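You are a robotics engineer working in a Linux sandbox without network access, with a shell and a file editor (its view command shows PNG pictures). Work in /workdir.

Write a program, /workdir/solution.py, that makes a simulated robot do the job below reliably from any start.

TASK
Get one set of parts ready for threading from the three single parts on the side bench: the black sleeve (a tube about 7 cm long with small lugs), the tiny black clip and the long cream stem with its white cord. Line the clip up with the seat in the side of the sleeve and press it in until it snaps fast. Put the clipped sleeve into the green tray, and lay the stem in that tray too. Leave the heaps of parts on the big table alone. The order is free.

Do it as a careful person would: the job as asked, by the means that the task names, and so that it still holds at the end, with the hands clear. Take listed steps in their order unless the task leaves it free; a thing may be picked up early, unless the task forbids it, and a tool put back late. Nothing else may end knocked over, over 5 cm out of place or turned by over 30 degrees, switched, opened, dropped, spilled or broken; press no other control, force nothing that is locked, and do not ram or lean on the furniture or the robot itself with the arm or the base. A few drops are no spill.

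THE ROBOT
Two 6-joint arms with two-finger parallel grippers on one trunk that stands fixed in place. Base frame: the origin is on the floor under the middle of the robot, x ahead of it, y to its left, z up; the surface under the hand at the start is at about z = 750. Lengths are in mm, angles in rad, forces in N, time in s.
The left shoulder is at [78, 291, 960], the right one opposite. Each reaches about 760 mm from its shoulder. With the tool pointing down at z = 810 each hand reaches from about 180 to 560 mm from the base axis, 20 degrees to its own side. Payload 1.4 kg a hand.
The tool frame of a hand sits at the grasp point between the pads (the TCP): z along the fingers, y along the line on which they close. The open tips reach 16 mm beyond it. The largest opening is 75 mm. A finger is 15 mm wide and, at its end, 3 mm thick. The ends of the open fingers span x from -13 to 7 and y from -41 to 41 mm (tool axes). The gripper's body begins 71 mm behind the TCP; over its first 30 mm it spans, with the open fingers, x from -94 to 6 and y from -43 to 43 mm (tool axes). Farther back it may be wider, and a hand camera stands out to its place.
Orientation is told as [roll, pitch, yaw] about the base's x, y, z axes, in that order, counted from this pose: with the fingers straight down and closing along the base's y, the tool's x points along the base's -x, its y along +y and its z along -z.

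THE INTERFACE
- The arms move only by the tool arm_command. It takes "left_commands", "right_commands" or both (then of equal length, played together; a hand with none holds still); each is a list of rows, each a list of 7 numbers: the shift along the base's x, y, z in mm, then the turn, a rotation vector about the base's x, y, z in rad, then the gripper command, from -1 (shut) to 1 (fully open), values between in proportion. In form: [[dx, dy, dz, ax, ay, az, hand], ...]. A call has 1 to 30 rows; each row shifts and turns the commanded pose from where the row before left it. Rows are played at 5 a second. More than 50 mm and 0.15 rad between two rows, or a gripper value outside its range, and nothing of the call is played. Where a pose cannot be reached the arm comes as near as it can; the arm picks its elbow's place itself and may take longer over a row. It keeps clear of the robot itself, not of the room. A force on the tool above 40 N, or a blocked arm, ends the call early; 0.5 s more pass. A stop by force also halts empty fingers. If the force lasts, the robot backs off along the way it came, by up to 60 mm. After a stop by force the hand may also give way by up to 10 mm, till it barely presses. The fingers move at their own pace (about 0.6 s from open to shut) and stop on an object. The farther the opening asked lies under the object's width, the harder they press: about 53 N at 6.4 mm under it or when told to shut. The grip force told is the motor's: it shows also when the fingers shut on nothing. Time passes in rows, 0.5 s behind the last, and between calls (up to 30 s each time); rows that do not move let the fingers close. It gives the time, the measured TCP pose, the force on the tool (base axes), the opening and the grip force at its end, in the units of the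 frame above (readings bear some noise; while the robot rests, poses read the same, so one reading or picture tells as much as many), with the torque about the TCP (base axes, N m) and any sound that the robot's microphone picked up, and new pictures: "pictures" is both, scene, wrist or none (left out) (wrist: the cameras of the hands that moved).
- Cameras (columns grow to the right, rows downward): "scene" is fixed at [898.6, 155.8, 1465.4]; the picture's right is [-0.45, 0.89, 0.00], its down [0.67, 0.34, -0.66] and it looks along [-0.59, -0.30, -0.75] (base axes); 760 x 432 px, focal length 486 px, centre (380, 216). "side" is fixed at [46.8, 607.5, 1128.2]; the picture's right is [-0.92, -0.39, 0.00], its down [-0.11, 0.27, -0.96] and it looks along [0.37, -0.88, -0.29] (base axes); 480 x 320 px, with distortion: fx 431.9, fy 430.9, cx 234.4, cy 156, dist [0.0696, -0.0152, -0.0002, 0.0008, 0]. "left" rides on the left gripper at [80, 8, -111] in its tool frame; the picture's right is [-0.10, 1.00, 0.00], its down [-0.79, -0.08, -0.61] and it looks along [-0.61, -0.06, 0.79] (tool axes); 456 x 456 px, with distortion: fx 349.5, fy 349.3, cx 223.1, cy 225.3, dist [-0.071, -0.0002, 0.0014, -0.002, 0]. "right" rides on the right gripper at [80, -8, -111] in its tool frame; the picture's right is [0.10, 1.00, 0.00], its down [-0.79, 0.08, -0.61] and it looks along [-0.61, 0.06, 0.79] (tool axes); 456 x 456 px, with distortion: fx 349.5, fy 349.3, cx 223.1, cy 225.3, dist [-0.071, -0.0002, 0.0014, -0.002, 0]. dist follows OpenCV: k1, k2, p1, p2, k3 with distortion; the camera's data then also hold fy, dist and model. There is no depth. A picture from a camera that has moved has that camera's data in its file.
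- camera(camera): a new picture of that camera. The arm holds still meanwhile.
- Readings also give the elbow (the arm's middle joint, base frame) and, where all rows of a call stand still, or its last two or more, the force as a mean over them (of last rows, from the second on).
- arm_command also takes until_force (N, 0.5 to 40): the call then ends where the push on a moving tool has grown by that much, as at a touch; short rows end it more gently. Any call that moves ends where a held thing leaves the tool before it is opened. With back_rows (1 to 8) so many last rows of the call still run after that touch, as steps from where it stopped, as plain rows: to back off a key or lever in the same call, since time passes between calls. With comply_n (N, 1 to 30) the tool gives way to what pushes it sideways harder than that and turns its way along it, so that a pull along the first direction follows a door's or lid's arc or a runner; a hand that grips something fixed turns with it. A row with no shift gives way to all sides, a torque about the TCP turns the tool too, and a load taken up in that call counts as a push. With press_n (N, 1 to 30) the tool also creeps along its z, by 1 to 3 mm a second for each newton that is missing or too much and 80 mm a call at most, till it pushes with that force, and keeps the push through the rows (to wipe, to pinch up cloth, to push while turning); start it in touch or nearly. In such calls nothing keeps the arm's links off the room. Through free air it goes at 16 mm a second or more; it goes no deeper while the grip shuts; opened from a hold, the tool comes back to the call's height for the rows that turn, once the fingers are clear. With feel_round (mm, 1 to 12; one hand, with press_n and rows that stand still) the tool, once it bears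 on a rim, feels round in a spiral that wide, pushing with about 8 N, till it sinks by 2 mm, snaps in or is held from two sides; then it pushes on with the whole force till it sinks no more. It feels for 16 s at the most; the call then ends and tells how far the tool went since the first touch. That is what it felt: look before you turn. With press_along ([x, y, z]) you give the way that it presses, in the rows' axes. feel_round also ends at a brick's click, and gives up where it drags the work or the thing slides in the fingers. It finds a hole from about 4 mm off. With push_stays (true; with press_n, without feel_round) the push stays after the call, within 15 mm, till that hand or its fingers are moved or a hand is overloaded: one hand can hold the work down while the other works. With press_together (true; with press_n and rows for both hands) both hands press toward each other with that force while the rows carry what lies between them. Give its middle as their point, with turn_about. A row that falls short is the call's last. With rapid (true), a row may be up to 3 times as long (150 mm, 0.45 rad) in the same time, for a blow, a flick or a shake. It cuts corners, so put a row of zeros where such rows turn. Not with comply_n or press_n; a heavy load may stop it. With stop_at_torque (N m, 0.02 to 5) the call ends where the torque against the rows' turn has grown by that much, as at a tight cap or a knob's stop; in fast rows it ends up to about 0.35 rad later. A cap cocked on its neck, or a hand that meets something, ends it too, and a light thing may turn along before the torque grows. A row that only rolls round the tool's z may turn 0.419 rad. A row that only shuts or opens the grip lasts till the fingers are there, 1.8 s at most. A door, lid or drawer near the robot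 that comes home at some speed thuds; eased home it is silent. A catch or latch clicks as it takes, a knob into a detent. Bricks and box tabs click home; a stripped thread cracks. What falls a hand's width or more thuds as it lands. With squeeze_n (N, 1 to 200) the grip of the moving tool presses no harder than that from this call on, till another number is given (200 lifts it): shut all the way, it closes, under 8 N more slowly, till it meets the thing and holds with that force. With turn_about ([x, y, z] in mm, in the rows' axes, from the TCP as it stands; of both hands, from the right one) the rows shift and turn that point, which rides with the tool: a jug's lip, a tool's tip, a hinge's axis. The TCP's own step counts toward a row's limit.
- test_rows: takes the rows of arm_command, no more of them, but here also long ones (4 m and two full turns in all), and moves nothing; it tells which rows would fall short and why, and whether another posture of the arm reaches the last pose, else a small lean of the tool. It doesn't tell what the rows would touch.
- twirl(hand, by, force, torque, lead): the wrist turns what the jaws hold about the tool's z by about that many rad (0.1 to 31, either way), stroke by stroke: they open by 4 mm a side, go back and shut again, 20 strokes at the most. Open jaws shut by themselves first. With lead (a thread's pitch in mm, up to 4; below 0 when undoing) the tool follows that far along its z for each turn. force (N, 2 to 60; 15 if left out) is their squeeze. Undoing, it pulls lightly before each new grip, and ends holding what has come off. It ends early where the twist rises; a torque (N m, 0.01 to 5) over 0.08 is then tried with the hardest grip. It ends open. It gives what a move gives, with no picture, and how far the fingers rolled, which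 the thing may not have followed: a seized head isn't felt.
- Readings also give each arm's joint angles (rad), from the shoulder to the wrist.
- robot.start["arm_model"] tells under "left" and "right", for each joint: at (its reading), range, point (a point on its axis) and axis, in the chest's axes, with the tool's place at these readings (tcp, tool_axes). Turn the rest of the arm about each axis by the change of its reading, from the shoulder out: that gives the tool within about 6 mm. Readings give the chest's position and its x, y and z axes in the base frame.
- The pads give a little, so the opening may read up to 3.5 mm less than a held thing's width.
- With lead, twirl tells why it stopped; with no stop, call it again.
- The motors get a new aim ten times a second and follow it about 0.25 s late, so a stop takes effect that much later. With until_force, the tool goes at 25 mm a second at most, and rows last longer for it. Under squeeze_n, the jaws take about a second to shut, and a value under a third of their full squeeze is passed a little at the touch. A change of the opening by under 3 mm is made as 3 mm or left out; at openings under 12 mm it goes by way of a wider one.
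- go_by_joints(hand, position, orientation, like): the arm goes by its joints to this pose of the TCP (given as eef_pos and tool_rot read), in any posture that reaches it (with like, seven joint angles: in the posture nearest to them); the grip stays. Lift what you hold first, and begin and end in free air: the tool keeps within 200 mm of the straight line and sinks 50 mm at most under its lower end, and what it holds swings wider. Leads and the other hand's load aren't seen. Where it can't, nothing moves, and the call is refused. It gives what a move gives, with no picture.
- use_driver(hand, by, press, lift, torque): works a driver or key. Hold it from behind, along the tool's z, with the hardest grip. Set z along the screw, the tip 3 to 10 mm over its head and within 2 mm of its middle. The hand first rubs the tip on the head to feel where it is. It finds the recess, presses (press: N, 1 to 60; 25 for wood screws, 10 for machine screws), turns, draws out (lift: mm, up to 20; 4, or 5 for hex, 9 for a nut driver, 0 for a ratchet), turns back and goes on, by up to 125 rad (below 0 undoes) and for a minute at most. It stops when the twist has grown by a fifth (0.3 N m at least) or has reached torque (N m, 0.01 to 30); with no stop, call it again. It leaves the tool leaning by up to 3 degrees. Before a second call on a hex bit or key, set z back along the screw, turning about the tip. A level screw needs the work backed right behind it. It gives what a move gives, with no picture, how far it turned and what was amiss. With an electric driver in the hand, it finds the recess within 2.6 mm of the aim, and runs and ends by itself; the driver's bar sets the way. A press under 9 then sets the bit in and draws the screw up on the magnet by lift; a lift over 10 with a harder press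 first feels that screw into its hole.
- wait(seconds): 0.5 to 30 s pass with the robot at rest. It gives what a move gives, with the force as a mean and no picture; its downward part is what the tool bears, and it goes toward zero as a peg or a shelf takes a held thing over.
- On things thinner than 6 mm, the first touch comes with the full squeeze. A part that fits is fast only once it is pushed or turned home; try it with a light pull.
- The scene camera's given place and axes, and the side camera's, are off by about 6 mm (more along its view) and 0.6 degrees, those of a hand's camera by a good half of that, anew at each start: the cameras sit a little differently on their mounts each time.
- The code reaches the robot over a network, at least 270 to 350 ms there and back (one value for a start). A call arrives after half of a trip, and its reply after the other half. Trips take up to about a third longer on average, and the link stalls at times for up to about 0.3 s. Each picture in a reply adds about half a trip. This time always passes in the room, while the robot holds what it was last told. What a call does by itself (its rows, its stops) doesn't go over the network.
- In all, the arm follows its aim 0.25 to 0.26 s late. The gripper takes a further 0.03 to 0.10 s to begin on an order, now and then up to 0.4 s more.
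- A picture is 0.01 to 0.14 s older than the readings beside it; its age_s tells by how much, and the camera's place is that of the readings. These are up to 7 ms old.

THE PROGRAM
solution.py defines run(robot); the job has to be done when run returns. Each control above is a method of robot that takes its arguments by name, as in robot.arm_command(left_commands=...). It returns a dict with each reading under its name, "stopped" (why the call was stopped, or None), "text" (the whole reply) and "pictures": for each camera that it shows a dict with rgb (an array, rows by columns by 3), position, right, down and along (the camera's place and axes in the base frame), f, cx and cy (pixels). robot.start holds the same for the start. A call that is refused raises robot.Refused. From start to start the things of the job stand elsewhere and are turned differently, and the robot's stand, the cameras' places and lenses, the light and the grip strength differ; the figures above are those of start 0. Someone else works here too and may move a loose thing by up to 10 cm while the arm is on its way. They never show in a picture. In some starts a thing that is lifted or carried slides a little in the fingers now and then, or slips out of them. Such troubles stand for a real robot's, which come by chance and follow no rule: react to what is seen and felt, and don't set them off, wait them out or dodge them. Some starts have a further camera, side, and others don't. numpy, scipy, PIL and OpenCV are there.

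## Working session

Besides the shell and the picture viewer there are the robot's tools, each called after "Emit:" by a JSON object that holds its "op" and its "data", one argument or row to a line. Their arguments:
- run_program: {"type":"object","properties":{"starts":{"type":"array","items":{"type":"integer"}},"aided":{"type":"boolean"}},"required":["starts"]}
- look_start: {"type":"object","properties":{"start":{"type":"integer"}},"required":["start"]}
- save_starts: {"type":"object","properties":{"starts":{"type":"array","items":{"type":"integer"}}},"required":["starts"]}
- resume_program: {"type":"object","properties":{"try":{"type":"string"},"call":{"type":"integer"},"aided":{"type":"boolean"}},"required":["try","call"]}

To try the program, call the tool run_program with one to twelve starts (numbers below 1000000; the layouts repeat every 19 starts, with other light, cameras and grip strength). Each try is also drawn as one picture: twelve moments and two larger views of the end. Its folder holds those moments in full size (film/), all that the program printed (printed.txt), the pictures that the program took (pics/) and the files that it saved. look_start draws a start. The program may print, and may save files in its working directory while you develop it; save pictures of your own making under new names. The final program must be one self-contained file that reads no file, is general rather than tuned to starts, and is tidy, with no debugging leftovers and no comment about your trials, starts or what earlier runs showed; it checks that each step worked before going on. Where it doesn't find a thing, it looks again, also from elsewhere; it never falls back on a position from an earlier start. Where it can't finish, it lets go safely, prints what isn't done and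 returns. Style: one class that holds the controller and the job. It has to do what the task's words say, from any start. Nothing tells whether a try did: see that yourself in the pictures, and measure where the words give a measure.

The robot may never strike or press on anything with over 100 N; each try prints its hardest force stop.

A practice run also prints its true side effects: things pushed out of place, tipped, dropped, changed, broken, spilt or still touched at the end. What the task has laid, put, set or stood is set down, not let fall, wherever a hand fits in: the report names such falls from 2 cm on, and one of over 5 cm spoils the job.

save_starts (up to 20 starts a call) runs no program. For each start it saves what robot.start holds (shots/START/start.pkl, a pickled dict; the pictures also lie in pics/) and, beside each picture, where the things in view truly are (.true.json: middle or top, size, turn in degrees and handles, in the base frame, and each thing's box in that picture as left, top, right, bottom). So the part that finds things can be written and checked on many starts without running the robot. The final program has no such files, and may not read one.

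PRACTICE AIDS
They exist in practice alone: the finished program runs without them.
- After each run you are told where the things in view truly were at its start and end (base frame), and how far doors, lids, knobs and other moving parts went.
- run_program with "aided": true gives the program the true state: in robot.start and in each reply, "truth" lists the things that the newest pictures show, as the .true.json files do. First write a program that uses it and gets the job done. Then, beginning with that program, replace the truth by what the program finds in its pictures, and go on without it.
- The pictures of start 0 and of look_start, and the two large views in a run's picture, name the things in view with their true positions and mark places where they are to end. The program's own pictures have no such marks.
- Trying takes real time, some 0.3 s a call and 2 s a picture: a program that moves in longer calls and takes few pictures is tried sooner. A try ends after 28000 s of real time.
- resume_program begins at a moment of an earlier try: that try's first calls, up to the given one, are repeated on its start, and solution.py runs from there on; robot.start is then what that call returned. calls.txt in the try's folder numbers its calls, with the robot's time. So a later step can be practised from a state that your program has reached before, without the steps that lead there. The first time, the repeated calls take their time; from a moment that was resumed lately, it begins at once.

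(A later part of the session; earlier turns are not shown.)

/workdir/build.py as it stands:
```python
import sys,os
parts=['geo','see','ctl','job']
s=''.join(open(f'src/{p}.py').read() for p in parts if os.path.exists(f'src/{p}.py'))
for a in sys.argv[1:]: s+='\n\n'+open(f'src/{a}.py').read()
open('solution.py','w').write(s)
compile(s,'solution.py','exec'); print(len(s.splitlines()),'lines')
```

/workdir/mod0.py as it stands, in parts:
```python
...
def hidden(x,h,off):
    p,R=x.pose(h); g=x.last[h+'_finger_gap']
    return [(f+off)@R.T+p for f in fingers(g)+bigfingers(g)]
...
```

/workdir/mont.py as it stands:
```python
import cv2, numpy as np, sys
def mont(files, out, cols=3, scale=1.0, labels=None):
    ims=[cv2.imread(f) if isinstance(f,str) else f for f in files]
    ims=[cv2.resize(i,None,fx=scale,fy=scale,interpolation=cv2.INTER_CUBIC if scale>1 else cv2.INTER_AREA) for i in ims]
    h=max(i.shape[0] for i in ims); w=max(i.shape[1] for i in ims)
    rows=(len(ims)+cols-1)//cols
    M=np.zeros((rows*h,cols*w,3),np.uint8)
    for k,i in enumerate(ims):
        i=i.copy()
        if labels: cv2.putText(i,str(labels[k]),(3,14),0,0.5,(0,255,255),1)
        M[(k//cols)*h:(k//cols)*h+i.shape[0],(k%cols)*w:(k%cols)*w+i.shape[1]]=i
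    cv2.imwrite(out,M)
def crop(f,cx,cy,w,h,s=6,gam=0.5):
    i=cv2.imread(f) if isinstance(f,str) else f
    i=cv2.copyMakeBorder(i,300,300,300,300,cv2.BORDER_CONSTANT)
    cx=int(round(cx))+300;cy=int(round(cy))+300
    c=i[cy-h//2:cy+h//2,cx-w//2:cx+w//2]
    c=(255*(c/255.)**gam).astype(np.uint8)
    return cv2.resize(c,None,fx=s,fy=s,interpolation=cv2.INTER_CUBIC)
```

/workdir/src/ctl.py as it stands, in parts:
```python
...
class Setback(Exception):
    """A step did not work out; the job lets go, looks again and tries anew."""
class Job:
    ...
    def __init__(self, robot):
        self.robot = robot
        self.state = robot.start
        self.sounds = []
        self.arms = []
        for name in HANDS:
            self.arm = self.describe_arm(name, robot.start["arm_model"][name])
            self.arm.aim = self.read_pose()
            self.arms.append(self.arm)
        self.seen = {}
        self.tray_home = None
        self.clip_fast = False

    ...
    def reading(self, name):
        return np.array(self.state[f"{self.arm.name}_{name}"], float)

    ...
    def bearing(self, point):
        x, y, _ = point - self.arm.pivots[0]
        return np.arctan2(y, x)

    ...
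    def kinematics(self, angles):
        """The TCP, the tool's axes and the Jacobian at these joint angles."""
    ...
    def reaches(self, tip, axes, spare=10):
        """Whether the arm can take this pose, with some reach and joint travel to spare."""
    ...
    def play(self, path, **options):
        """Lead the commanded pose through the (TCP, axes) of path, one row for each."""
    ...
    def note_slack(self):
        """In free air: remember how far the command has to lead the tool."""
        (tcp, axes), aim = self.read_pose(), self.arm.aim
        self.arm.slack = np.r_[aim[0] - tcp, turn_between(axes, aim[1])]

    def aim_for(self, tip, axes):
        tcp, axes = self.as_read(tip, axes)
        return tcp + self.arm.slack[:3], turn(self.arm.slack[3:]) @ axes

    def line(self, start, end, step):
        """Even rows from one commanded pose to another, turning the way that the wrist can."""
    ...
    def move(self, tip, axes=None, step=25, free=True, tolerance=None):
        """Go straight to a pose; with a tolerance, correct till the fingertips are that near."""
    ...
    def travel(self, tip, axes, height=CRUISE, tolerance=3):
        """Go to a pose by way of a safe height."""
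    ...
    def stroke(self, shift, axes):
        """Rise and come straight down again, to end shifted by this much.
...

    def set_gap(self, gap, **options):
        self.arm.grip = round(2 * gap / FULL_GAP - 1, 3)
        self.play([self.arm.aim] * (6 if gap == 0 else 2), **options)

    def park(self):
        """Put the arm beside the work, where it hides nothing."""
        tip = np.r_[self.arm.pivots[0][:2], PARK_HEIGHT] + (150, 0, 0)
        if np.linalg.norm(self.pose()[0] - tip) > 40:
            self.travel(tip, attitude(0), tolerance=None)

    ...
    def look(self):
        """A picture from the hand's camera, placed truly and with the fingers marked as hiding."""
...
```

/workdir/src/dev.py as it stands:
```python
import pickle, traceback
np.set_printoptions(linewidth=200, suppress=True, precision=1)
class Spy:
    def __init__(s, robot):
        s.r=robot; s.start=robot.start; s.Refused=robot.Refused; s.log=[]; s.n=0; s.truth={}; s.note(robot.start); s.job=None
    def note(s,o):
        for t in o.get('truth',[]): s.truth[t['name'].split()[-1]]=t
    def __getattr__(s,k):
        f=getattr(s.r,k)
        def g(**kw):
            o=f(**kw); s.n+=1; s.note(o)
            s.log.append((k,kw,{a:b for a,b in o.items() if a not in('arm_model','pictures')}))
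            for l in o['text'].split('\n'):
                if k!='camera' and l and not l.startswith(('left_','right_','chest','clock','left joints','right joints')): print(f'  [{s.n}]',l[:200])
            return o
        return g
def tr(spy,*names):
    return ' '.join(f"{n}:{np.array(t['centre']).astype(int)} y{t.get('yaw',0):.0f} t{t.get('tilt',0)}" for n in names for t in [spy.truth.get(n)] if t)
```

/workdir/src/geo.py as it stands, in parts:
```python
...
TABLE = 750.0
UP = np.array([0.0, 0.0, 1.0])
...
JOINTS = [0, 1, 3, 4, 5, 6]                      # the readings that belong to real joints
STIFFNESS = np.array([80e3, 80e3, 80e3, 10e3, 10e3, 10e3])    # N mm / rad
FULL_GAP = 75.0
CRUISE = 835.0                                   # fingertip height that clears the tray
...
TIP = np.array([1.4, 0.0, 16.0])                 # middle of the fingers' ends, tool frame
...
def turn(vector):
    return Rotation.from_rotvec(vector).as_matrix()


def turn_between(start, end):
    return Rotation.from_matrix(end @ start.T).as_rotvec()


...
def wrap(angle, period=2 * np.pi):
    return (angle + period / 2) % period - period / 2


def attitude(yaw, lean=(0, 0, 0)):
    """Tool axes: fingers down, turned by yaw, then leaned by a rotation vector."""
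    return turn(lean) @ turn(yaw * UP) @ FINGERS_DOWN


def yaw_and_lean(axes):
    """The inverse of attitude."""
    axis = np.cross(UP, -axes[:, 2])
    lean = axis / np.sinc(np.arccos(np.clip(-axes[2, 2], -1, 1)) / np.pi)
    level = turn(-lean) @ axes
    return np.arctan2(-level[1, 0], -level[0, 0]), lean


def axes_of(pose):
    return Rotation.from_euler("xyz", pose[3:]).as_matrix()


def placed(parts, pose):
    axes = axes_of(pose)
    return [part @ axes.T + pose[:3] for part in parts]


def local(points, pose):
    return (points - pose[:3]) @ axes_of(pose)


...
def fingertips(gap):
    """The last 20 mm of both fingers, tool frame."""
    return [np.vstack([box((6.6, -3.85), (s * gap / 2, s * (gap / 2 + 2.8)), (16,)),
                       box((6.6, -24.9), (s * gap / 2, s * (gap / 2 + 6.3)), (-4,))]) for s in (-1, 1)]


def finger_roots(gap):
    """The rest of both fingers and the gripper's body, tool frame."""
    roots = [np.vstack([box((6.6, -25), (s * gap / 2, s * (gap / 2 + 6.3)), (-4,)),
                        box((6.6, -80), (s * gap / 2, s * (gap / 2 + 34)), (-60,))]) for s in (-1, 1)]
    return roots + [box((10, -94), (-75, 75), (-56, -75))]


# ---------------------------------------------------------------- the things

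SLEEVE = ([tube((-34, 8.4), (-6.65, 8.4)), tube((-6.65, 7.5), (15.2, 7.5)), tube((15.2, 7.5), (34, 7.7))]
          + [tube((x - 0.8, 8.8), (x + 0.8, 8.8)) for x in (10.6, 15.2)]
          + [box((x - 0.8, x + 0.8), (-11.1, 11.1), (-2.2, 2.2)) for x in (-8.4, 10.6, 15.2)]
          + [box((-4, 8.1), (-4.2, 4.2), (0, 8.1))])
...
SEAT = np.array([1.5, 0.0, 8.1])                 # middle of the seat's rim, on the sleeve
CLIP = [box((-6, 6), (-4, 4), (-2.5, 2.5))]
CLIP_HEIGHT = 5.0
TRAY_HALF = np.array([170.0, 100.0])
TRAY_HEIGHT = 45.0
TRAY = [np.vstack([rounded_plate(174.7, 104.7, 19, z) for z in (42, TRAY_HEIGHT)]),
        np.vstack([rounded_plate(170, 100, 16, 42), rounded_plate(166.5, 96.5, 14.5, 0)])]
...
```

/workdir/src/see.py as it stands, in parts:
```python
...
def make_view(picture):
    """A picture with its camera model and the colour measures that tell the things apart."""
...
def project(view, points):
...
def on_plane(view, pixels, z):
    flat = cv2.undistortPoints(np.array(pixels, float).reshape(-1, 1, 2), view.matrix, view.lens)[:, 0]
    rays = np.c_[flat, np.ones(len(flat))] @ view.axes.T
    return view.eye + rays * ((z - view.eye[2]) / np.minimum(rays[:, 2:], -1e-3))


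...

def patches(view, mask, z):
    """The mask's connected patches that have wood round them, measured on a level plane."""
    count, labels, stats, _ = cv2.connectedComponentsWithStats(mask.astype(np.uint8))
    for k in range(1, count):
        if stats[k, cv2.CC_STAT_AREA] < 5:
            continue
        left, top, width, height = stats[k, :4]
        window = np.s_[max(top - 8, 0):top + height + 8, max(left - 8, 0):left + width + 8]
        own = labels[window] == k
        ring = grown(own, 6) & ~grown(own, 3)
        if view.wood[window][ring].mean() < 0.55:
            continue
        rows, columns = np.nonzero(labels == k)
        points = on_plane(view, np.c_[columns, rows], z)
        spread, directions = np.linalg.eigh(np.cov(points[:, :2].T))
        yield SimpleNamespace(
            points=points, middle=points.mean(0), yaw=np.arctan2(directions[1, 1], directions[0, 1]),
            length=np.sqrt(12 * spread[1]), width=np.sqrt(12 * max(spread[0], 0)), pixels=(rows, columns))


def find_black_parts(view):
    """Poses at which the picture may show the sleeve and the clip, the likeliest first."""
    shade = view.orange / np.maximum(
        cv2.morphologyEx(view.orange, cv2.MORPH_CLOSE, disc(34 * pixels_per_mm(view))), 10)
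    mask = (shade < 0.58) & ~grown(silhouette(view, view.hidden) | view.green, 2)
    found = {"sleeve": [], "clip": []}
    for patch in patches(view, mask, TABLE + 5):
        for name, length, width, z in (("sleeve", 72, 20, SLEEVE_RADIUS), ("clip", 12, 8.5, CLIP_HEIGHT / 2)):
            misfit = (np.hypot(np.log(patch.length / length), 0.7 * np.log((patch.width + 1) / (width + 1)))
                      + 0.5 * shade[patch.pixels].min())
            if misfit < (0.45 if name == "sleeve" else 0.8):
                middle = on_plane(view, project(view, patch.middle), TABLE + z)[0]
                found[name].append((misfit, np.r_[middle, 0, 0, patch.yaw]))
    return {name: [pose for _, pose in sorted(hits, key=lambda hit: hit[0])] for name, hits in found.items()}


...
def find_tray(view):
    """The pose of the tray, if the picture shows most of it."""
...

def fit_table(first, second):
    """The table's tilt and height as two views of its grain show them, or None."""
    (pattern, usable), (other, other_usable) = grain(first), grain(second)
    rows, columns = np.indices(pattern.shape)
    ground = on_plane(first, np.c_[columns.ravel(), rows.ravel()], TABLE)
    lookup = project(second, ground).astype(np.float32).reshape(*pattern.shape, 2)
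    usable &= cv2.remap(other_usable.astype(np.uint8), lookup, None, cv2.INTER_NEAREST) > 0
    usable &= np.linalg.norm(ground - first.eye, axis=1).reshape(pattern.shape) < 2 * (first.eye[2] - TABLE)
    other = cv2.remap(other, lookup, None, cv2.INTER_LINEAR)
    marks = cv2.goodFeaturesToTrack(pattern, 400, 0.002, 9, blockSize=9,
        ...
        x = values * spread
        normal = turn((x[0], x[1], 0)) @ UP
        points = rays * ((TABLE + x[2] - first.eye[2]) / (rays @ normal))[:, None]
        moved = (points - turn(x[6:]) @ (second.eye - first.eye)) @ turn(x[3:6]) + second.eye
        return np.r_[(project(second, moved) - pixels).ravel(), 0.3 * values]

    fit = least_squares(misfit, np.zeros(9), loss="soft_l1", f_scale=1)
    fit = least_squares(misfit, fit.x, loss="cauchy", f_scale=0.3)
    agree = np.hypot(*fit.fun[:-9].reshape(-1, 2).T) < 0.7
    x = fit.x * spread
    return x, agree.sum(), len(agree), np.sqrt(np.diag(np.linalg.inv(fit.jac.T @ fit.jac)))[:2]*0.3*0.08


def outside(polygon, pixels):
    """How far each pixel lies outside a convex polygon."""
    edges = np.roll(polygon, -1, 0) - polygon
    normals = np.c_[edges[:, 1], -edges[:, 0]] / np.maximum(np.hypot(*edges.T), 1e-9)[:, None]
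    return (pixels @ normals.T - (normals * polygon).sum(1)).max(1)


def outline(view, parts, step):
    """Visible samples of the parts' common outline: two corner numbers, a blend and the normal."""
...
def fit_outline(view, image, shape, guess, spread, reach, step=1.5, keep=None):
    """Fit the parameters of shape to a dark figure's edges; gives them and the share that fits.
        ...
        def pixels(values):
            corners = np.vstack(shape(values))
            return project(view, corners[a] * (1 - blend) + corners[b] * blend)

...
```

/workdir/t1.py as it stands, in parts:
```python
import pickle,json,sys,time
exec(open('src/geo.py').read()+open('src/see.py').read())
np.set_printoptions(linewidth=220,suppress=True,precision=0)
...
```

```bash
cd /workdir
python3 - <<'E'
s=open('src/see.py').read()
s=s.replace('''def fit_table(first, second):
    """The table's tilt and height as two views of its grain show them, or None."""''','''def fit_tilt(first, second):
    """The turn that sets two views right, from how the table's grain moves between them, or None."""''')
a=s.index("    agree = np.hypot(*fit.fun"); b=s.index("def outside(")
s=s[:a]+'''    if (np.hypot(*fit.fun[:-9].reshape(-1, 2).T) < 0.7).sum() < 25:
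        return None
    return -(fit.x * spread)[[0, 1, 8]]


'''+s[b:]
s+='''

def fit_part(view, name, guess, reach, depth=0):
    """Fit the sleeve or the clip as it lies, at a height known to within depth."""
    shape, roll = (SLEEVE, 0.05) if name == "sleeve" else (CLIP, 0)
    return fit_outline(view, view.warm, lambda pose: placed(shape, pose), guess,
                       (10, 10, depth, roll, 0, 0.2), reach)


def near_tips(pixels):
    return pixels[:, 1] < pixels[:, 1].min() + 38
'''
open('src/see.py','w').write(s)

s=open('src/geo.py').read()
s=s.replace('''

# ---------------------------------------------------------------- the things
''','''

def box_distance(points, pose, half):
    """How far points lie outside a level rectangle, seen from above; inside counts negative."""
    beyond = abs(local(points, pose)[..., :2]) - half
    return np.linalg.norm(np.maximum(beyond, 0), axis=-1) + np.minimum(beyond.max(-1), 0)


# ---------------------------------------------------------------- the things
''')
open('src/geo.py','w').write(s)

s=open('src/ctl.py').read()
s=s.replace('''    def set_gap(self''','''    def touch_down(self, floor):
        """Lower the hand till it, or what it holds, meets a floor at about this fingertip height."""
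        tip, axes = self.pose()
        for depth in range(6, 30, 6):
            self.move(np.r_[tip[:2], floor - depth], axes, step=4, free=False)
            if self.pose()[0][2] > floor - depth + 4:
                return
        raise Setback("the hand felt no floor")

    def set_gap(self''')
s+='''
    def overview(self):
        return make_view(self.robot.camera(camera="scene")["pictures"]["scene"])

    def measure_hand(self):
        """Over bare wood, with open fingers: find the hand's true tilt and its fingertips in the picture."""
        tip, axes = self.pose()
        views = [self.look()]
        for shift in (axes[:, 1] * 40, axes[:, 0] * -40):
            self.move(tip + shift, axes)
            views.append(self.look())
        tilts = [tilt for pair in itertools.combinations(views, 2) if (tilt := fit_tilt(*pair)) is not None]
        view, (here, now), shape = views[-1], self.pose(), fingertips(self.reading("finger_gap"))
        view.hidden = []
        offset, score = fit_outline(view, view.warm, lambda x: [(part - TIP + x) @ now.T + here for part in shape],
                                    np.zeros(3), (3, 3, 3), 16, keep=near_tips)
        if tilts:
            self.arm.tilt = self.arm.tilt + turn(-self.bearing(tip) * UP) @ np.mean(tilts, 0)
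        if score > 0.6:
            self.arm.fingers = self.arm.fingers + offset
        self.arm.measured = bool(tilts) and score > 0.6
        self.log("hand", np.degrees(tilts), np.degrees(self.arm.tilt), offset, score)
        self.move(tip, axes)
'''
open('src/ctl.py','w').write(s)
E
cat > src/job.py <<'E'

    def log(self, *a):
        pass

    def clears_tray(self, tip, axes, gap):
        """Whether the hand in this pose stays off the tray's walls."""
        for part in fingertips(gap) + finger_roots(gap):
            corners = (part - TIP) @ axes.T + tip
            points = np.linspace(corners[:, None], corners[None], 7).reshape(-1, 3)
            distance = box_distance(points[points[:, 2] < self.tray[2] + TRAY_HEIGHT + 8], self.tray, TRAY_HALF)
            if not ((distance > 8).all() or (distance < -10).all()):
                return False
        return True

    def grip_for(self, pose, gap):
        """The arm's best upright axes for working along a thing, with their cost; None if it can't."""
        options = []
        for yaw in (pose[5], pose[5] + np.pi):
            axes, twist = attitude(yaw), abs(wrap(yaw - self.bearing(pose[:3])))
            if self.reaches(pose[:3], axes):
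                cost = (np.linalg.norm((pose[:3] - self.arm.pivots[0])[:2]) + 30 * twist
                        + 100 * (not self.reaches(pose[:3], axes, 40))
                        + 300 * (not self.clears_tray(pose[:3], axes, gap)))
                options.append((cost, axes))
        return min(options, key=lambda option: option[0], default=(np.inf, None))

    def choose_arm(self, cost):
        """Take the arm for which cost() is least and park the other."""
        costs = [cost() for self.arm in self.arms]
        best = int(np.argmin(costs))
        self.arm = self.arms[1 - best]
        self.park()
        self.arm = self.arms[best]
        return np.isfinite(costs[best])

    def survey(self):
        for self.arm in self.arms:
            self.park()
        view = self.overview()
        self.tray = find_tray(view)
        return view

    def candidates(self, view, name):
        return [pose for pose in find_black_parts(view)[name]
                if min(np.linalg.norm((pose[:3] - arm.pivots[0])[:2]) for arm in self.arms) < 600
                and pose[0] > 200
                and not any(np.linalg.norm(pose[:2] - place) < 15 for place in self.mistakes[name])]

    def recognise(self, view, name, expected):
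        """The pose of the sleeve or clip in a hand's picture, or None."""
        guesses = sorted(find_black_parts(view)[name], key=lambda pose: np.linalg.norm(pose[:2] - expected[:2]))
        turns, reach = ((0, np.pi), 16) if name == "sleeve" else (np.arange(4) * np.pi / 4, 5)
        for guess in guesses[:3] + [expected]:
            pose, score = max((fit_part(view, name, guess + (0, 0, 0, 0, 0, angle), reach, 4) for angle in turns),
                              key=lambda fit: fit[1])
            self.log("recognise", name, pose=pose, score=score, view=view)
            if score > 0.6:
                return pose
        return None

    def locate(self, name, guess):
        """Hover over where a thing is thought to lie and give its pose as the hand sees it."""
        axes = attitude(self.bearing(guess[:3]))
        above = np.r_[guess[:2], CRUISE] - 15 * axes[:, 0]
        while not self.reaches(above, axes, 50):
            above += 15 * axes[:, 0]
        self.travel(above, axes)
        self.set_gap(FULL_GAP)
        if not self.arm.measured:
            self.measure_hand()
        pose = self.recognise(self.look(), name, guess)
        if pose is None:
            self.mistakes[name].append(guess[:2])
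            raise Setback(f"the {name} is not where it seemed to be")
        return pose

    def track(self, view, name, pose, depth=0):
        """Fit a thing anew that was seen close by a moment ago."""
        for reach in (5, 16):
            fitted, score = fit_part(view, name, pose, reach, depth)
            self.log("track", name, pose=fitted, score=score, view=view)
            if score > 0.6:
                return fitted
        fitted = self.recognise(view, name, pose)
        if fitted is None:
            raise Setback(f"the {name} has gone from its place")
        return fitted

    def along(self, pose):
        """Upright axes along a thing, turned as little as possible from the present ones."""
        yaw = yaw_and_lean(self.pose()[1])[0]
        return attitude(yaw + wrap(pose[5] - yaw, np.pi))

    def come_over(self, name, pose, height, gap, travel_height=CRUISE):
        """Bring the fingertips over a thing in steps, following it by the camera."""
        axes = self.grip_for(pose, gap)[1]
        if axes is None:
            raise Setback(f"the {name} is out of reach")
        self.travel(np.r_[pose[:2], pose[2] + height + 22] - 8 * axes[:, 0], axes, travel_height)
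        moved = self.track(self.look(), name, pose, 4)
        if np.linalg.norm(moved[:2] - pose[:2]) > 20:
            return self.come_over(name, moved, height, gap)
        return moved

    # ------------------------------------------------------------ clip and sleeve

    def pick_clip(self, clip):
        """Grip the clip by its top edge, so that its foot stands out; gives its pose in the hand."""
        clip = self.come_over("clip", clip, 10, 22)
        self.set_gap(22)
        self.move(clip[:3] + 10 * UP, self.along(clip), step=8)
        clip = self.track(self.look(), "clip", clip, 4)
        self.move(clip[:3] + 6 * UP, self.along(clip), step=4, tolerance=2.5)
        self.touch_down(clip[2] - CLIP_HEIGHT / 2)
        table = self.pose()[0][2]
        self.log("table", table)
        clip[2] = table + CLIP_HEIGHT / 2
        shift = (self.aim_for(*self.pose())[0] - self.arm.aim[0]) + (CLIP_FOOT + 1) * UP
        for _ in range(10):
            self.stroke(shift, self.along(clip))
            clip = self.track(self.look(), "clip", clip)
            tip, axes = self.pose()
            error = tip - np.r_[clip[:2], table + CLIP_FOOT]
            self.log("pick", error @ axes * (1, 1, -1), np.degrees(turn_between(axes, self.along(clip))))
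            if (abs(error @ axes) < (1.2, 1.5, 0.45)).all():
                break
            shift = -0.8 * error
        else:
            raise Setback("the fingers would not settle at the clip")
        self.set_gap(0, squeeze_n=CLIP_SQUEEZE)
        self.note_slack()
        tip, axes = self.pose()
        held = (clip[:3] - tip) @ axes * (1, 0, 1)
        self.log("shut", self.reading("finger_gap"), held)
        self.move(tip + 30 * UP, axes)
        return self.clip_in_hand(self.look(), held)

    def clip_in_hand(self, view, held):
        """Where the clip's middle is in the tool's axes, counted from the fingertips."""
        gap, (tip, axes) = self.reading("finger_gap"), self.pose()
        if not 5 < gap < 8.5:
            raise Setback("the clip is not in the fingers")
        bare = SimpleNamespace(**{**vars(view), "hidden": []})
        fingers = [part - TIP for part in fingertips(gap)]
        fitted, score = fit_outline(bare, view.warm, lambda x: [p @ axes.T + tip for p in [CLIP[0] + x] + fingers],
                                    held, (3, 0.5, 0), 5, keep=near_tips)
        self.log("in hand", fitted, score, gap)
        return fitted

    def seat_error(self, sleeve, held):
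        """Look: the sleeve's pose, and the way from its seat to the clip's foot."""
        view, (tip, axes) = self.look(), self.pose()
        view.hidden.append((CLIP[0] + held) @ axes.T + tip)
        sleeve = self.track(view, "sleeve", sleeve, 3)
        foot = tip + axes @ (held + (0, 0, CLIP_HEIGHT / 2))
        return sleeve, foot - (sleeve[:3] + axes_of(sleeve) @ SEAT)

    def push_aim(self, force):
        """The lead of the command at which the soft joints press straight down with this force."""
        jacobian = self.kinematics(self.reading("joint angles")[JOINTS])[2]
        return jacobian @ (jacobian.T @ np.r_[-force * UP, 0, 0, 0] / STIFFNESS)

    def line_up(self, sleeve, held):
        axes = self.along(sleeve)
        seat = sleeve[:3] + axes_of(sleeve) @ SEAT
        self.move(seat + 12 * UP - axes @ (held + (0, 0, CLIP_HEIGHT / 2)), axes, step=8)
        sleeve, error = self.seat_error(sleeve, held)
        goal = 5.0
        for count in range(20):
            self.stroke((goal * UP - error) * (1 if count < 2 else 0.7) if goal > 0 else shift, self.along(sleeve))
            sleeve, error = self.seat_error(sleeve, held)
            off = error @ turn(sleeve[5] * UP)
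            self.log("seat", goal, off, np.degrees(turn_between(self.pose()[1], self.along(sleeve))))
            good = count > 0 and abs(off[0]) < 0.9 and abs(off[1]) < 0.6
            if goal > 0:
                self.note_slack()
                if good and abs(off[2] - goal) < 2.5:
                    goal, shift = -3.5, -0.5 * error * (1, 1, 0) + (-3.5 - error[2]) * UP
            elif good:
                return sleeve
            else:
                shift = -0.7 * error * (1, 1, 0)
        raise Setback("the clip would not line up with the seat")
E
python3 - <<'E'
s=open('/workdir/src/geo.py').read()
s=s.replace("CLIP_HEIGHT = 5.0\n","CLIP_HEIGHT = 5.0\nCLIP_FOOT = 2.7                                  # how far the held clip stands out of the fingers\nCLIP_SQUEEZE = 25\n")
open('/workdir/src/geo.py','w').write(s)
s=open('/workdir/src/ctl.py').read()
s=s.replace("        self.seen = {}\n","        self.mistakes = {\"sleeve\": [], \"clip\": []}\n        self.tray = None\n")
open('/workdir/src/ctl.py','w').write(s)
E
cat >> src/dev.py <<'E'
def drawfit(view,parts,s=3):
    a,b,bl,n=outline(view,parts,2.5); C=np.vstack(parts); P=project(view,C[a]*(1-bl)+C[b]*bl)
    c=project(view,C).mean(0); w=int(max(45,abs(project(view,C)-c).max()+15)); x0,y0=int(max(c[0]-w,0)),int(max(c[1]-w,0))
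    im=(255*(view.rgb/255)**0.6).astype(np.uint8)[y0:y0+2*w,x0:x0+2*w,::-1]
    if not im.size: return np.zeros((10,10,3),np.uint8)
    s=400/(2*w); im=cv2.resize(im,None,fx=s,fy=s,interpolation=cv2.INTER_CUBIC)
    for p in P: cv2.circle(im,tuple(((p-(x0,y0)+0.5)*s-0.5).round().astype(int).tolist()),1,(0,255,0),-1)
    return im
class Dev(Job):
    def log(s,tag,*a,pose=None,score=None,view=None):
        spy=s.robot; out=[f'[{spy.n}]',s.arm.name[0],tag]+[np.array2string(np.array(x),precision=2 if tag in('hand',) else 1).replace('\n','') if isinstance(x,(np.ndarray,list)) else (f'{x:.2f}' if isinstance(x,float) else str(x)) for x in a]
        if pose is not None:
            out+=[str(pose[:3]),str(np.degrees(pose[3:])),f'{score:.2f}']
            if view is not None: cv2.imwrite(f'fit_{spy.n:03d}_{tag}.jpg',drawfit(view,placed(SLEEVE if a[0]=='sleeve' else CLIP,pose)))
        if tag in('seat','shut','in hand','press','after'): out.append(tr(spy,'clip','sleeve'))
        if tag=='track' and score>0.7: 
            open('more.txt','a').write(' '.join(out)+'\n'); return
        print(*out)
def dump(spy): pickle.dump(spy.log,open('log.pkl','wb'))
E
cat > src/x2.py <<'E'
def run(robot):
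    spy=Spy(robot); j=Dev(spy)
    try:
        v=j.survey(); sl=j.candidates(v,'sleeve')[0]; cl=j.candidates(v,'clip')[0]
        j.choose_arm(lambda: max(j.grip_for(sl,8)[0],j.grip_for(cl,22)[0]))
        sl=j.locate('sleeve',sl); cl=j.locate('clip',cl)
        held=j.pick_clip(cl)
        sl=j.come_over('sleeve',sl,15,8,TABLE+35)
        sl=j.line_up(sl,held)
        base=j.arm.aim; t0=j.pose()[0]
        for F in (5,9,13,16,19,22,25,28):
            d=j.push_aim(F); n=len(j.sounds)
            j.play(j.line(j.arm.aim,(base[0]+d[:3],turn(d[3:])@base[1]),4))
            sl,e=j.seat_error(sl,held)
            j.log('press',F,j.pose()[0]-t0,j.reading('force'),e@turn(sl[5]*UP),np.degrees(sl[3]))
            if len(j.sounds)>n: break
        j.play(j.line(j.arm.aim,base,4)); j.look(); j.log('after','unload',j.pose()[0]-t0,j.reading('force'))
        j.play(j.line(j.arm.aim,(base[0]+8*UP,base[1]),4)); j.look(); j.log('after','unload2',j.pose()[0]-t0,j.reading('force'))
        j.set_gap(30); j.look(); j.log('after','open',j.pose()[0]-t0,j.reading('force'))
        j.move(t0+40*UP); j.look(); j.log('after','up')
    except Exception: traceback.print_exc()
    dump(spy)
E
python3 build.py dev x2
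```

```text
840 lines
```

Emit:
{"op": "run_program", "data": {
  "starts": [0,5],
  "aided": true
}}

```text
start 0: the program ran to its end; ended at 47 s after 33 calls; force stops 0; side effects: none; picture: runs/027_start0/film.png
truly, at the start (base frame, mm): spare black sleeve middle [294.0, -32.0, 758.0], turned -39.0 degrees; green tray middle [575.0, -173.0, 776.0], turned 2.0 degrees; spare stem middle [439.0, -74.0, 754.0], turned 10.0 degrees; loose clip middle [330.0, 70.0, 752.0], turned 180.0 degrees; stem's tied cord middle [339.0, -191.0, 752.0]
truly, at the end (base frame, mm): spare black sleeve middle [294.0, -32.0, 758.0], turned -39.0 degrees; green tray middle [575.0, -173.0, 776.0], turned 2.0 degrees; spare stem middle [439.0, -74.0, 754.0], turned 10.0 degrees; loose clip middle [330.0, 70.0, 752.0], turned 180.0 degrees; stem's tied cord middle [339.0, -191.0, 752.0]
[11] l hand [[ 0.83 -0.38  7.17] [-0.5   0.66  3.86] [-0.58  0.68  4.7 ]] [-0.31  0.11  5.24] [-1.93  0.31 -4.52] 0.92
[13] l recognise sleeve [300.2 -34.4 762.8] [  0.5   0.  320.3] 0.96
[16] l recognise clip [337.4  68.4 748.8] [  0.    0.  177.5] 0.89
[20] l track clip [337.2  70.9 746.3] [  0.    0.  179.4] 0.64
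[23] l track clip [339.2  70.4 745.2] [  0.    0.  179.4] 0.59
[23] l track clip [339.1  70.4 745.3] [  0.    0.  179.6] 0.61
[28] l table 753.81
[30] l track clip [339.1  69.5 756.3] [  0.    0.  174.9] 0.23
[30] l track clip [330.6  70.2 756.3] [  0.    0.  174.7] 0.47
[30] l recognise clip [337.5  69.4 746.1] [  0.   0. 179.] 0.73
[30] l pick [-2.9 -0.  -2. ] [ 0.5  0.6 -1.1]
[32] l track clip [337.6  69.4 746.1] [  0.    0.  180.8] 0.55
[32] l track clip [337.6  69.4 746.1] [  0.    0.  180.7] 0.55
[32] l recognise clip [336.1  69.5 748.4] [  0.    0.  180.2] 0.51
[32] l recognise clip [424.4 -78.  753.4] [   0.     0.  -170.8] 0.94
[32] l pick [ 87.8 146.5  -1.4] [ 0.3 -0.1  9.7]
Traceback (most recent call last):
  File "solution.py", line 825, in run
    held=j.pick_clip(cl)
  File "solution.py", line 714, in pick_clip
    self.stroke(shift, self.along(clip))
    ~~~~~~~~~~~^^^^^^^^^^^^^^^^^^^^^^^^^
  File "solution.py", line 541, in stroke
    self.play([(tcp + 25 * UP, old)] + [(p, new) for p in (aside, aside, top, *np.linspace(top, end, 11))])
    ~~~~~~~~~^^^^^^^^^^^^^^^^^^^^^^^^^^^^^^^^^^^^^^^^^^^^^^^^^^^^^^^^^^^^^^^^^^^^^^^^^^^^^^^^^^^^^^^^^^^^^^
  File "solution.py", line 487, in play
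    self.state = self.robot.arm_command(**{f"{arm.name}_commands": rows[first:first + 30]}, **options)
                 ~~~~~~~~~~~~~~~~~~~~~~^^^^^^^^^^^^^^^^^^^^^^^^^^^^^^^^^^^^^^^^^^^^^^^^^^^^^^^^^^^^^^^
  File "solution.py", line 790, in g
    o=f(**kw); s.n+=1; s.note(o)
Refused: row 2 steps farther than a row can; nothing moved

start 5: the program ran to its end; ended at 44 s after 31 calls; force stops 0; side effects: none; picture: runs/027_start5/film.png
truly, at the start (base frame, mm): spare black sleeve middle [394.0, 142.0, 758.0], turned -62.0 degrees; green tray middle [525.0, -173.0, 776.0], turned 2.0 degrees; spare stem middle [389.0, -74.0, 754.0], turned 10.0 degrees; stem's tied cord middle [289.0, -191.0, 752.0]; loose clip middle [280.0, 70.0, 752.0], turned 180.0 degrees
truly, at the end (base frame, mm): spare black sleeve middle [394.0, 142.0, 758.0], turned -62.0 degrees; green tray middle [525.0, -173.0, 776.0], turned 2.0 degrees; spare stem middle [389.0, -74.0, 754.0], turned 10.0 degrees; loose clip middle [280.0, 70.0, 752.0], turned 180.0 degrees; stem's tied cord middle [289.0, -191.0, 752.0]
[10] l hand [[-0.02 -0.1   1.96] [ 0.29 -0.    1.98] [-0.03 -0.17  0.99]] [ 0.11 -0.05  1.64] [ 3.58  0.99 -4.28] 0.72
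[12] l recognise sleeve [392.1 143.3 760.8] [ -0.    0.  296.9] 0.81
[15] l recognise clip [281.1  70.7 745.6] [  0.    0.  178.5] 0.90
[27] l table 754.30
[29] l track clip [280.1  70.2 756.8] [  0.   0. 179.] 0.30
[29] l track clip [273.   70.6 756.8] [  0.    0.  175.9] 0.48
[29] l recognise clip [278.3  70.2 748.7] [  0.   0. 180.] 0.66
[29] l pick [ 1.4 -3.5 -1.7] [ 0.1 -0.1  1.5]
[31] l track clip [278.6  70.6 748.7] [  0.    0.  178.4] 0.51
[31] l track clip [278.6  70.6 748.7] [  0.    0.  178.3] 0.51
[31] l recognise clip [278.   70.4 749.6] [  0.    0.  180.9] 0.52
[31] l recognise clip [279.   70.6 748.1] [  0.    0.  178.5] 0.51
Traceback (most recent call last):
  File "solution.py", line 825, in run
    held=j.pick_clip(cl)
  File "solution.py", line 715, in pick_clip
    clip = self.track(self.look(), "clip", clip)
  File "solution.py", line 680, in track
    raise Setback(f"the {name} has gone from its place")
<run_path>.Setback: the clip has gone from its place
```

```bash
cd /workdir && ls runs/027_start0/ runs/027_start0/pics | head -40; python3 - <<'E'
from mont import *
import glob
F=sorted(glob.glob('runs/027_start0/fit*.jpg'))+sorted(glob.glob('runs/027_start5/fit*.jpg'))
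mont(F,'v/m.png',5,0.6,[f[9:] for f in F])
E
```

```text
runs/027_start0/:
calls.txt
film
film.png
fit_013_recognise.jpg
fit_016_recognise.jpg
fit_020_track.jpg
fit_023_track.jpg
fit_030_recognise.jpg
fit_030_track.jpg
fit_032_recognise.jpg
fit_032_track.jpg
log.pkl
pics
printed.txt
solution.py

runs/027_start0/pics:
000_left.json
000_left.png
000_right.json
000_right.png
000_scene.json
000_scene.png
000_side.json
000_side.png
003_scene.json
003_scene.png
008_left.json
008_left.png
010_left.json
010_left.png
012_left.json
012_left.png
015_left.json
015_left.png
018_left.json
018_left.png
023_left.json
023_left.png
```

View /workdir/v/m.png

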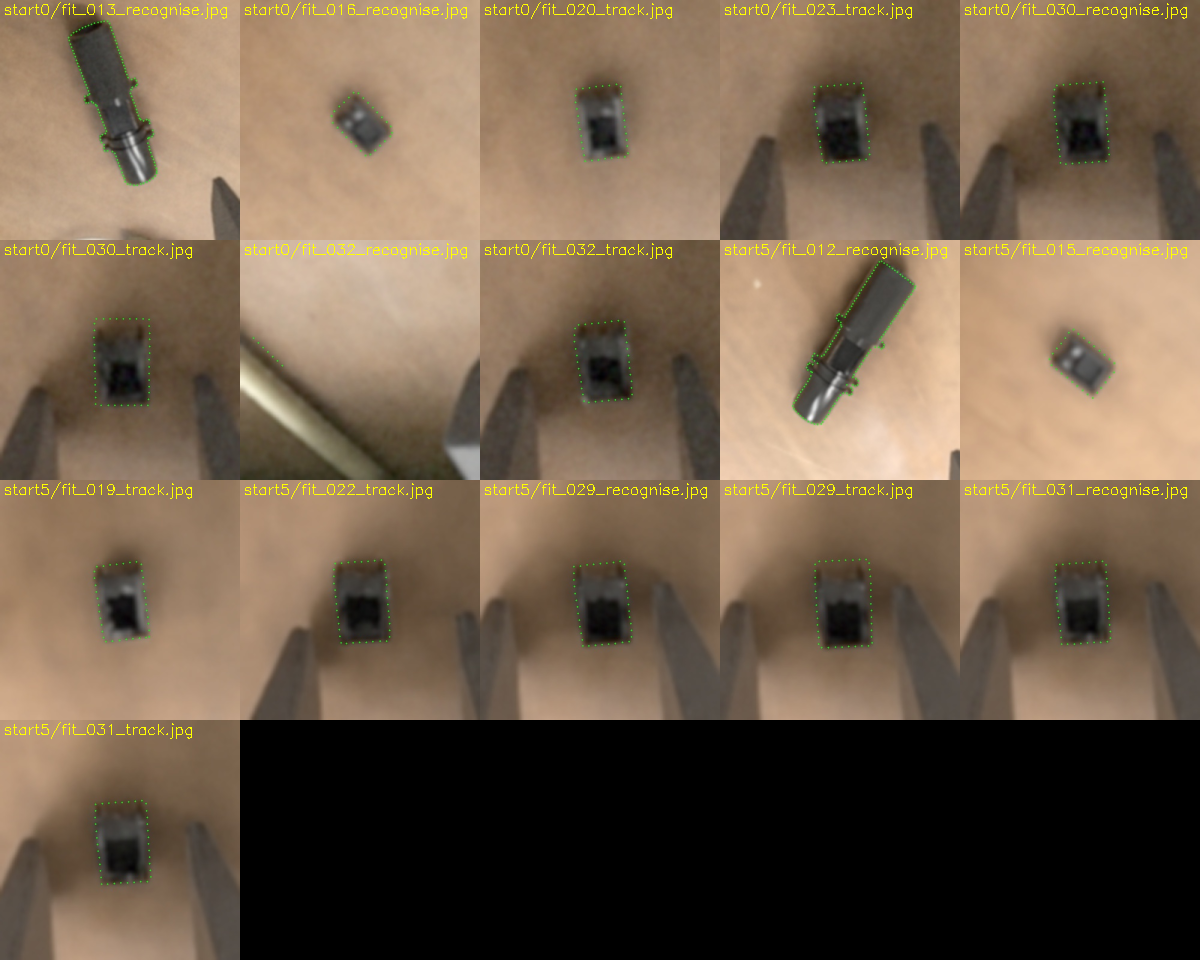

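```bash
cd /workdir && python3 - <<'E'
s=open('src/see.py').read()
s=s.replace('''        if stats[k, cv2.CC_STAT_AREA] < 5:
            continue
        left, top, width, height = stats[k, :4]
''','''        left, top, width, height, area = stats[k]
        if area < 5 or (whole and min(left, top, *(view.size - (left + width, top + height))) < 2):
            continue
''').replace("def patches(view, mask, z):","def patches(view, mask, z, whole=False):").replace("patches(view, mask, TABLE + 5)","patches(view, mask, TABLE + 5, whole=True)")
a=s.index("def fit_part("); b=s.index("def near_tips")
s=s[:a]+'''def fit_part(view, name, guess, reach):
    """Fit the sleeve or the clip as it lies; the clip is too small to tell its own height."""
    shape, depth, roll = (SLEEVE, 3, 0.05) if name == "sleeve" else (CLIP, 0, 0)
    pose, score = fit_outline(view, view.warm, lambda pose: placed(shape, pose), guess,
                              (10, 10, depth, roll, 0, 0.2), reach)
    return pose, score / FAIR_FIT[name]


'''+s[b:]
open('src/see.py','w').write(s)
s=open('src/geo.py').read()
s=s.replace("TRAY_HALF =",'FAIR_FIT = {"sleeve": 0.6, "clip": 0.3}          # least share of an outline that has to be seen\nTRAY_HALF =')
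open('src/geo.py','w').write(s)
s=open('src/job.py').read()
s=s.replace("angle), reach, 4)","angle), reach)").replace("if score > 0.6:","if score > 1:")
s=s.replace("def track(self, view, name, pose, depth=0):","def track(self, view, name, pose, leeway=12):").replace("fit_part(view, name, pose, reach, depth)","fit_part(view, name, pose, reach)")
s=s.replace("""        if fitted is None:
            raise Setback(f"the {name} has gone""","""        if fitted is None or np.linalg.norm(fitted[:2] - pose[:2]) > leeway:
            raise Setback(f"the {name} has gone""")
s=s.replace('self.track(self.look(), name, pose, 4)','self.track(self.look(), name, pose, 150)').replace('self.track(self.look(), "clip", clip, 4)','self.track(self.look(), "clip", clip)').replace('self.track(view, "sleeve", sleeve, 3)','self.track(view, "sleeve", sleeve)')
s=s.replace("""        clip[2] = table + CLIP_HEIGHT / 2
""","""        clip[:3] = on_plane(view, project(view, clip[:3]), table + CLIP_HEIGHT / 2)[0]
""").replace("""        clip = self.track(self.look(), "clip", clip)
        self.move(clip[:3] + 6""","""        view = self.look()
        clip = self.track(view, "clip", clip)
        self.move(clip[:3] + 6""")
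s=s.replace("""        for reach in (5, 16):
""","""        for reach in (8, 16):
""")
open('src/job.py','w').write(s)
s=open('src/dev.py').read()
s=s.replace("score>0.7","score>1.2")
open('src/dev.py','w').write(s)
E
python3 build.py dev x2
```

```text
843 lines
```

Emit:
{"op": "run_program", "data": {
  "starts": [0,5],
  "aided": true
}}

```text
start 0: the program ran to its end; ended at 138 s after 89 calls; force stops 0; side effects: none; picture: runs/028_start0/film.png
truly, at the start (base frame, mm): spare black sleeve middle [294.0, -32.0, 758.0], turned -39.0 degrees; green tray middle [575.0, -173.0, 776.0], turned 2.0 degrees; spare stem middle [439.0, -74.0, 754.0], turned 10.0 degrees; loose clip middle [330.0, 70.0, 752.0], turned 180.0 degrees; stem's tied cord middle [339.0, -191.0, 752.0]
truly, at the end (base frame, mm): spare black sleeve middle [287.0, -23.0, 758.0], turned -35.0 degrees; green tray middle [575.0, -173.0, 776.0], turned 2.0 degrees; spare stem middle [439.0, -74.0, 754.0], turned 10.0 degrees; loose clip middle [289.0, -23.0, 768.0], turned 146.0 degrees; stem's tied cord middle [339.0, -191.0, 752.0]
-39 t0
[47] l seat 5.00 [-0.5  1.2  4. ] [-0.   0.1 -0.1] clip:[296 -32 772] y141 t0 sleeve:[294 -32 758] y-39 t0
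[49] l seat 5.00 [ 0.9 -0.8  8. ] [0.2 0.2 0.1] clip:[296 -34 775] y141 t0 sleeve:[294 -32 758] y-39 t0
[51] l seat 5.00 [ 0.4 -0.1  3.4] [-0.1 -0.  -0.1] clip:[296 -33 771] y141 t0 sleeve:[294 -32 758] y-39 t0
[53] l seat -3.50 [ 0.1 -0.9  0.6] [ 0.   0.  -0.2] clip:[295 -33 768] y141 t0 sleeve:[294 -32 758] y-39 t0
[55] l seat -3.50 [ 4.6 -0.2  1.7] [ 0.  0. -0.] clip:[296 -32 768] y141 t0 sleeve:[291 -28 758] y-39 t0
[57] l seat -3.50 [ 2.5 -3.1  1.5] [0.1 0.1 4.7] clip:[294 -31 769] y141 t0 sleeve:[291 -26 758] y-34 t0
[59] l seat -3.50 [2.6 1.5 0.6] [ 0.1 -0.1  1.8] clip:[294 -27 769] y144 t1 sleeve:[289 -26 758] y-34 t0
[61] l seat -3.50 [-0.4 -1.   0.4] [-0.1 -0.4  0.1] clip:[291 -26 768] y145 t1 sleeve:[290 -25 758] y-35 t0
[63] l seat -3.50 [ 5.3 -1.9  1. ] [0.1 0.1 0.1] clip:[292 -27 768] y145 t1 sleeve:[287 -22 758] y-35 t0
[65] l seat -3.50 [ 0.  -0.3  0.3] [-0.2 -0.1 -0.1] clip:[289 -23 768] y145 t0 sleeve:[287 -22 758] y-35 t0
[67] l press 5 [-0.1  0.1 -0.7] [-1.5  3.7  6.9] [ 0.2 -0.4 -0.5] -0.47 clip:[289 -23 768] y145 t0 sleeve:[287 -22 758] y-35 t0
[69] l press 9 [-0.1  0.1 -1.1] [-1.8  2.9 12.2] [ 0.1 -0.2 -0.2] -0.38 clip:[289 -23 768] y145 t1 sleeve:[287 -22 758] y-35 t0
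[71] l press 13 [ 0.2  0.5 -1.2] [-2.2  3.1 15.5] [ 0.1 -0.2  0.1] -0.58 clip:[289 -23 768] y145 t1 sleeve:[287 -22 758] y-35 t0
[73] l press 16 [-0.1  0.4 -1.6] [-1.5  1.8 20.4] [ 0.  -0.3 -0. ] -0.37 clip:[289 -23 768] y145 t1 sleeve:[287 -22 758] y-35 t0
[75] l press 19 [-0.3  0.1 -1.9] [ 1.2  0.5 21.2] [ 0.1 -0.5  0.2] -0.76 clip:[289 -23 768] y145 t1 sleeve:[287 -22 758] y-35 t0
[77] l press 22 [ 0.   0.3 -2.2] [-1.3  1.8 24.4] [ 0.3 -0.3 -0.3] -0.72 clip:[289 -23 768] y145 t1 sleeve:[287 -22 758] y-35 t0
[79] l press 25 [-0.1  0.2 -2.4] [-1.2  3.2 27.8] [ 0.2 -0.3  0.1] -0.82 clip:[289 -23 768] y145 t1 sleeve:[287 -22 758] y-35 t0
[81] l press 28 [-0.7  0.2 -3.4] [-1.6  2.3 30. ] [-0.  -0.5  0.2] -0.49 clip:[289 -23 768] y145 t2 sleeve:[287 -23 758] y-35 t0
[83] l after unload [-0.  -0.6 -0. ] [ 2.  -1.3  3. ] clip:[289 -23 768] y145 t1 sleeve:[287 -23 758] y-35 t0
[85] l after unload2 [-0.5 -0.1  0.2] [-1.3  3.6  1.1] clip:[289 -23 768] y145 t1 sleeve:[287 -23 758] y-35 t0
[87] l after open [-1.4 -0.1  0.6] [-0.5  1.9  0.5] clip:[289 -23 768] y146 t0 sleeve:[287 -23 758] y-35 t0
[89] l after up clip:[289 -23 768] y146 t0 sleeve:[287 -23 758] y-35 t0

start 5: the program ran to its end; ended at 93 s after 66 calls; force stops 0; side effects: none; picture: runs/028_start5/film.png
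truly, at the start (base frame, mm): spare black sleeve middle [394.0, 142.0, 758.0], turned -62.0 degrees; green tray middle [525.0, -173.0, 776.0], turned 2.0 degrees; spare stem middle [389.0, -74.0, 754.0], turned 10.0 degrees; stem's tied cord middle [289.0, -191.0, 752.0]; loose clip middle [280.0, 70.0, 752.0], turned 180.0 degrees
truly, at the end (base frame, mm): spare black sleeve middle [395.0, 141.0, 758.0], turned -63.0 degrees; green tray middle [525.0, -173.0, 776.0], turned 2.0 degrees; spare stem middle [389.0, -74.0, 754.0], turned 10.0 degrees; loose clip middle [395.0, 139.0, 768.0], turned 117.0 degrees; stem's tied cord middle [289.0, -191.0, 752.0]
[10] l hand [[-0.04 -0.11  2.31] [ 0.24  0.27  2.21] [-0.29 -0.45  1.3 ]] [ 0.02 -0.1   1.94] [ 4.13  1.72 -5.4 ] 0.90
[12] l recognise sleeve [392.2 143.3 760.7] [ -1.    0.  297.3] 1.31
[15] l recognise clip [279.7  72.  752.5] [  0.    0.  175.5] 2.35
[24] l table 755.77
[26] l pick [-1.4 -0.8  0.9] [-0.1 -0.1  2.6]
[28] l pick [-0.9 -0.4  0. ] [-0.1 -0.1  0.9]
[29] l shut 6.5 [ 0.3 -0.  -0.9] clip:[280  70 753] y179 t0 sleeve:[394 142 758] y-62 t0
[31] l in hand [ 0.8 -0.3 -0.9] 0.22 6.5 clip:[275  74 775] y179 t1 sleeve:[394 142 758] y-62 t0
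[38] l seat 5.00 [-2.7  3.3  5.1] [-0.2 -0.1  0. ] clip:[397 143 773] y117 t1 sleeve:[394 142 758] y-62 t0
[40] l seat 5.00 [-0.  -0.4  3.8] [ 0.  -0.4 -0. ] clip:[395 140 772] y118 t1 sleeve:[394 142 758] y-62 t0
[42] l seat -3.50 [-0.7  0.2  0. ] [ 0.3  0.1 -0.2] clip:[396 139 768] y117 t1 sleeve:[395 141 758] y-63 t0
[44] l press 5 [-0.6 -0.5 -0.6] [-4.2  1.9  7.9] [-0.6 -0.1 -0.1] -0.54 clip:[396 139 768] y117 t1 sleeve:[395 141 758] y-63 t0
[46] l press 9 [-0.7 -0.5 -1. ] [-2.1  1.9 13.4] [-0.6 -0.1 -0.1] -0.79 clip:[396 139 768] y117 t1 sleeve:[395 141 758] y-63 t0
[48] l press 13 [-0.5 -0.2 -1.5] [-2.1  1.3 14.2] [-0.3 -0.  -0.1] -0.87 clip:[396 139 768] y117 t1 sleeve:[395 141 758] y-63 t0
[50] l press 16 [-0.6 -0.3 -1.9] [-1.8  2.  19.6] [-0.3  0.1 -0.1] -1.02 clip:[396 139 768] y117 t1 sleeve:[395 141 758] y-63 t0
[52] l press 19 [-0.5 -0.3 -2.3] [-1.3  1.3 22.1] [-0.6 -0.  -0.3] -1.00 clip:[396 139 768] y117 t1 sleeve:[395 141 758] y-63 t1
[54] l press 22 [-0.6 -0.7 -2.6] [-0.9  1.1 25. ] [-0.7  0.1 -0.1] -1.60 clip:[396 139 768] y117 t1 sleeve:[395 141 758] y-63 t1
[56] l press 25 [-0.9 -0.5 -2.7] [-2.6  1.7 27.8] [-0.6  0.  -0.3] -1.75 clip:[396 139 768] y117 t1 sleeve:[395 141 758] y-63 t1
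[58] l press 28 [-2.   0.2 -4.4] [-1.   1.6 30.4] [-0.7  0.  -0.2] -1.60 clip:[396 139 768] y117 t1 sleeve:[395 141 758] y-63 t1
[60] l after unload [ 0.3 -0.2  0.2] [ 2.5 -1.9  4.9] clip:[396 139 768] y117 t0 sleeve:[395 141 758] y-63 t0
[62] l after unload2 [-0.1  0.1  0.9] [ 6.1 -2.3  0. ] clip:[396 139 768] y117 t0 sleeve:[395 141 758] y-63 t0
[64] l after open [0.1 0.6 0.8] [0.1 0.1 0.1] clip:[395 139 768] y117 t0 sleeve:[395 141 758] y-63 t0
[66] l after up clip:[395 139 768] y117 t0 sleeve:[395 141 758] y-63 t0
```

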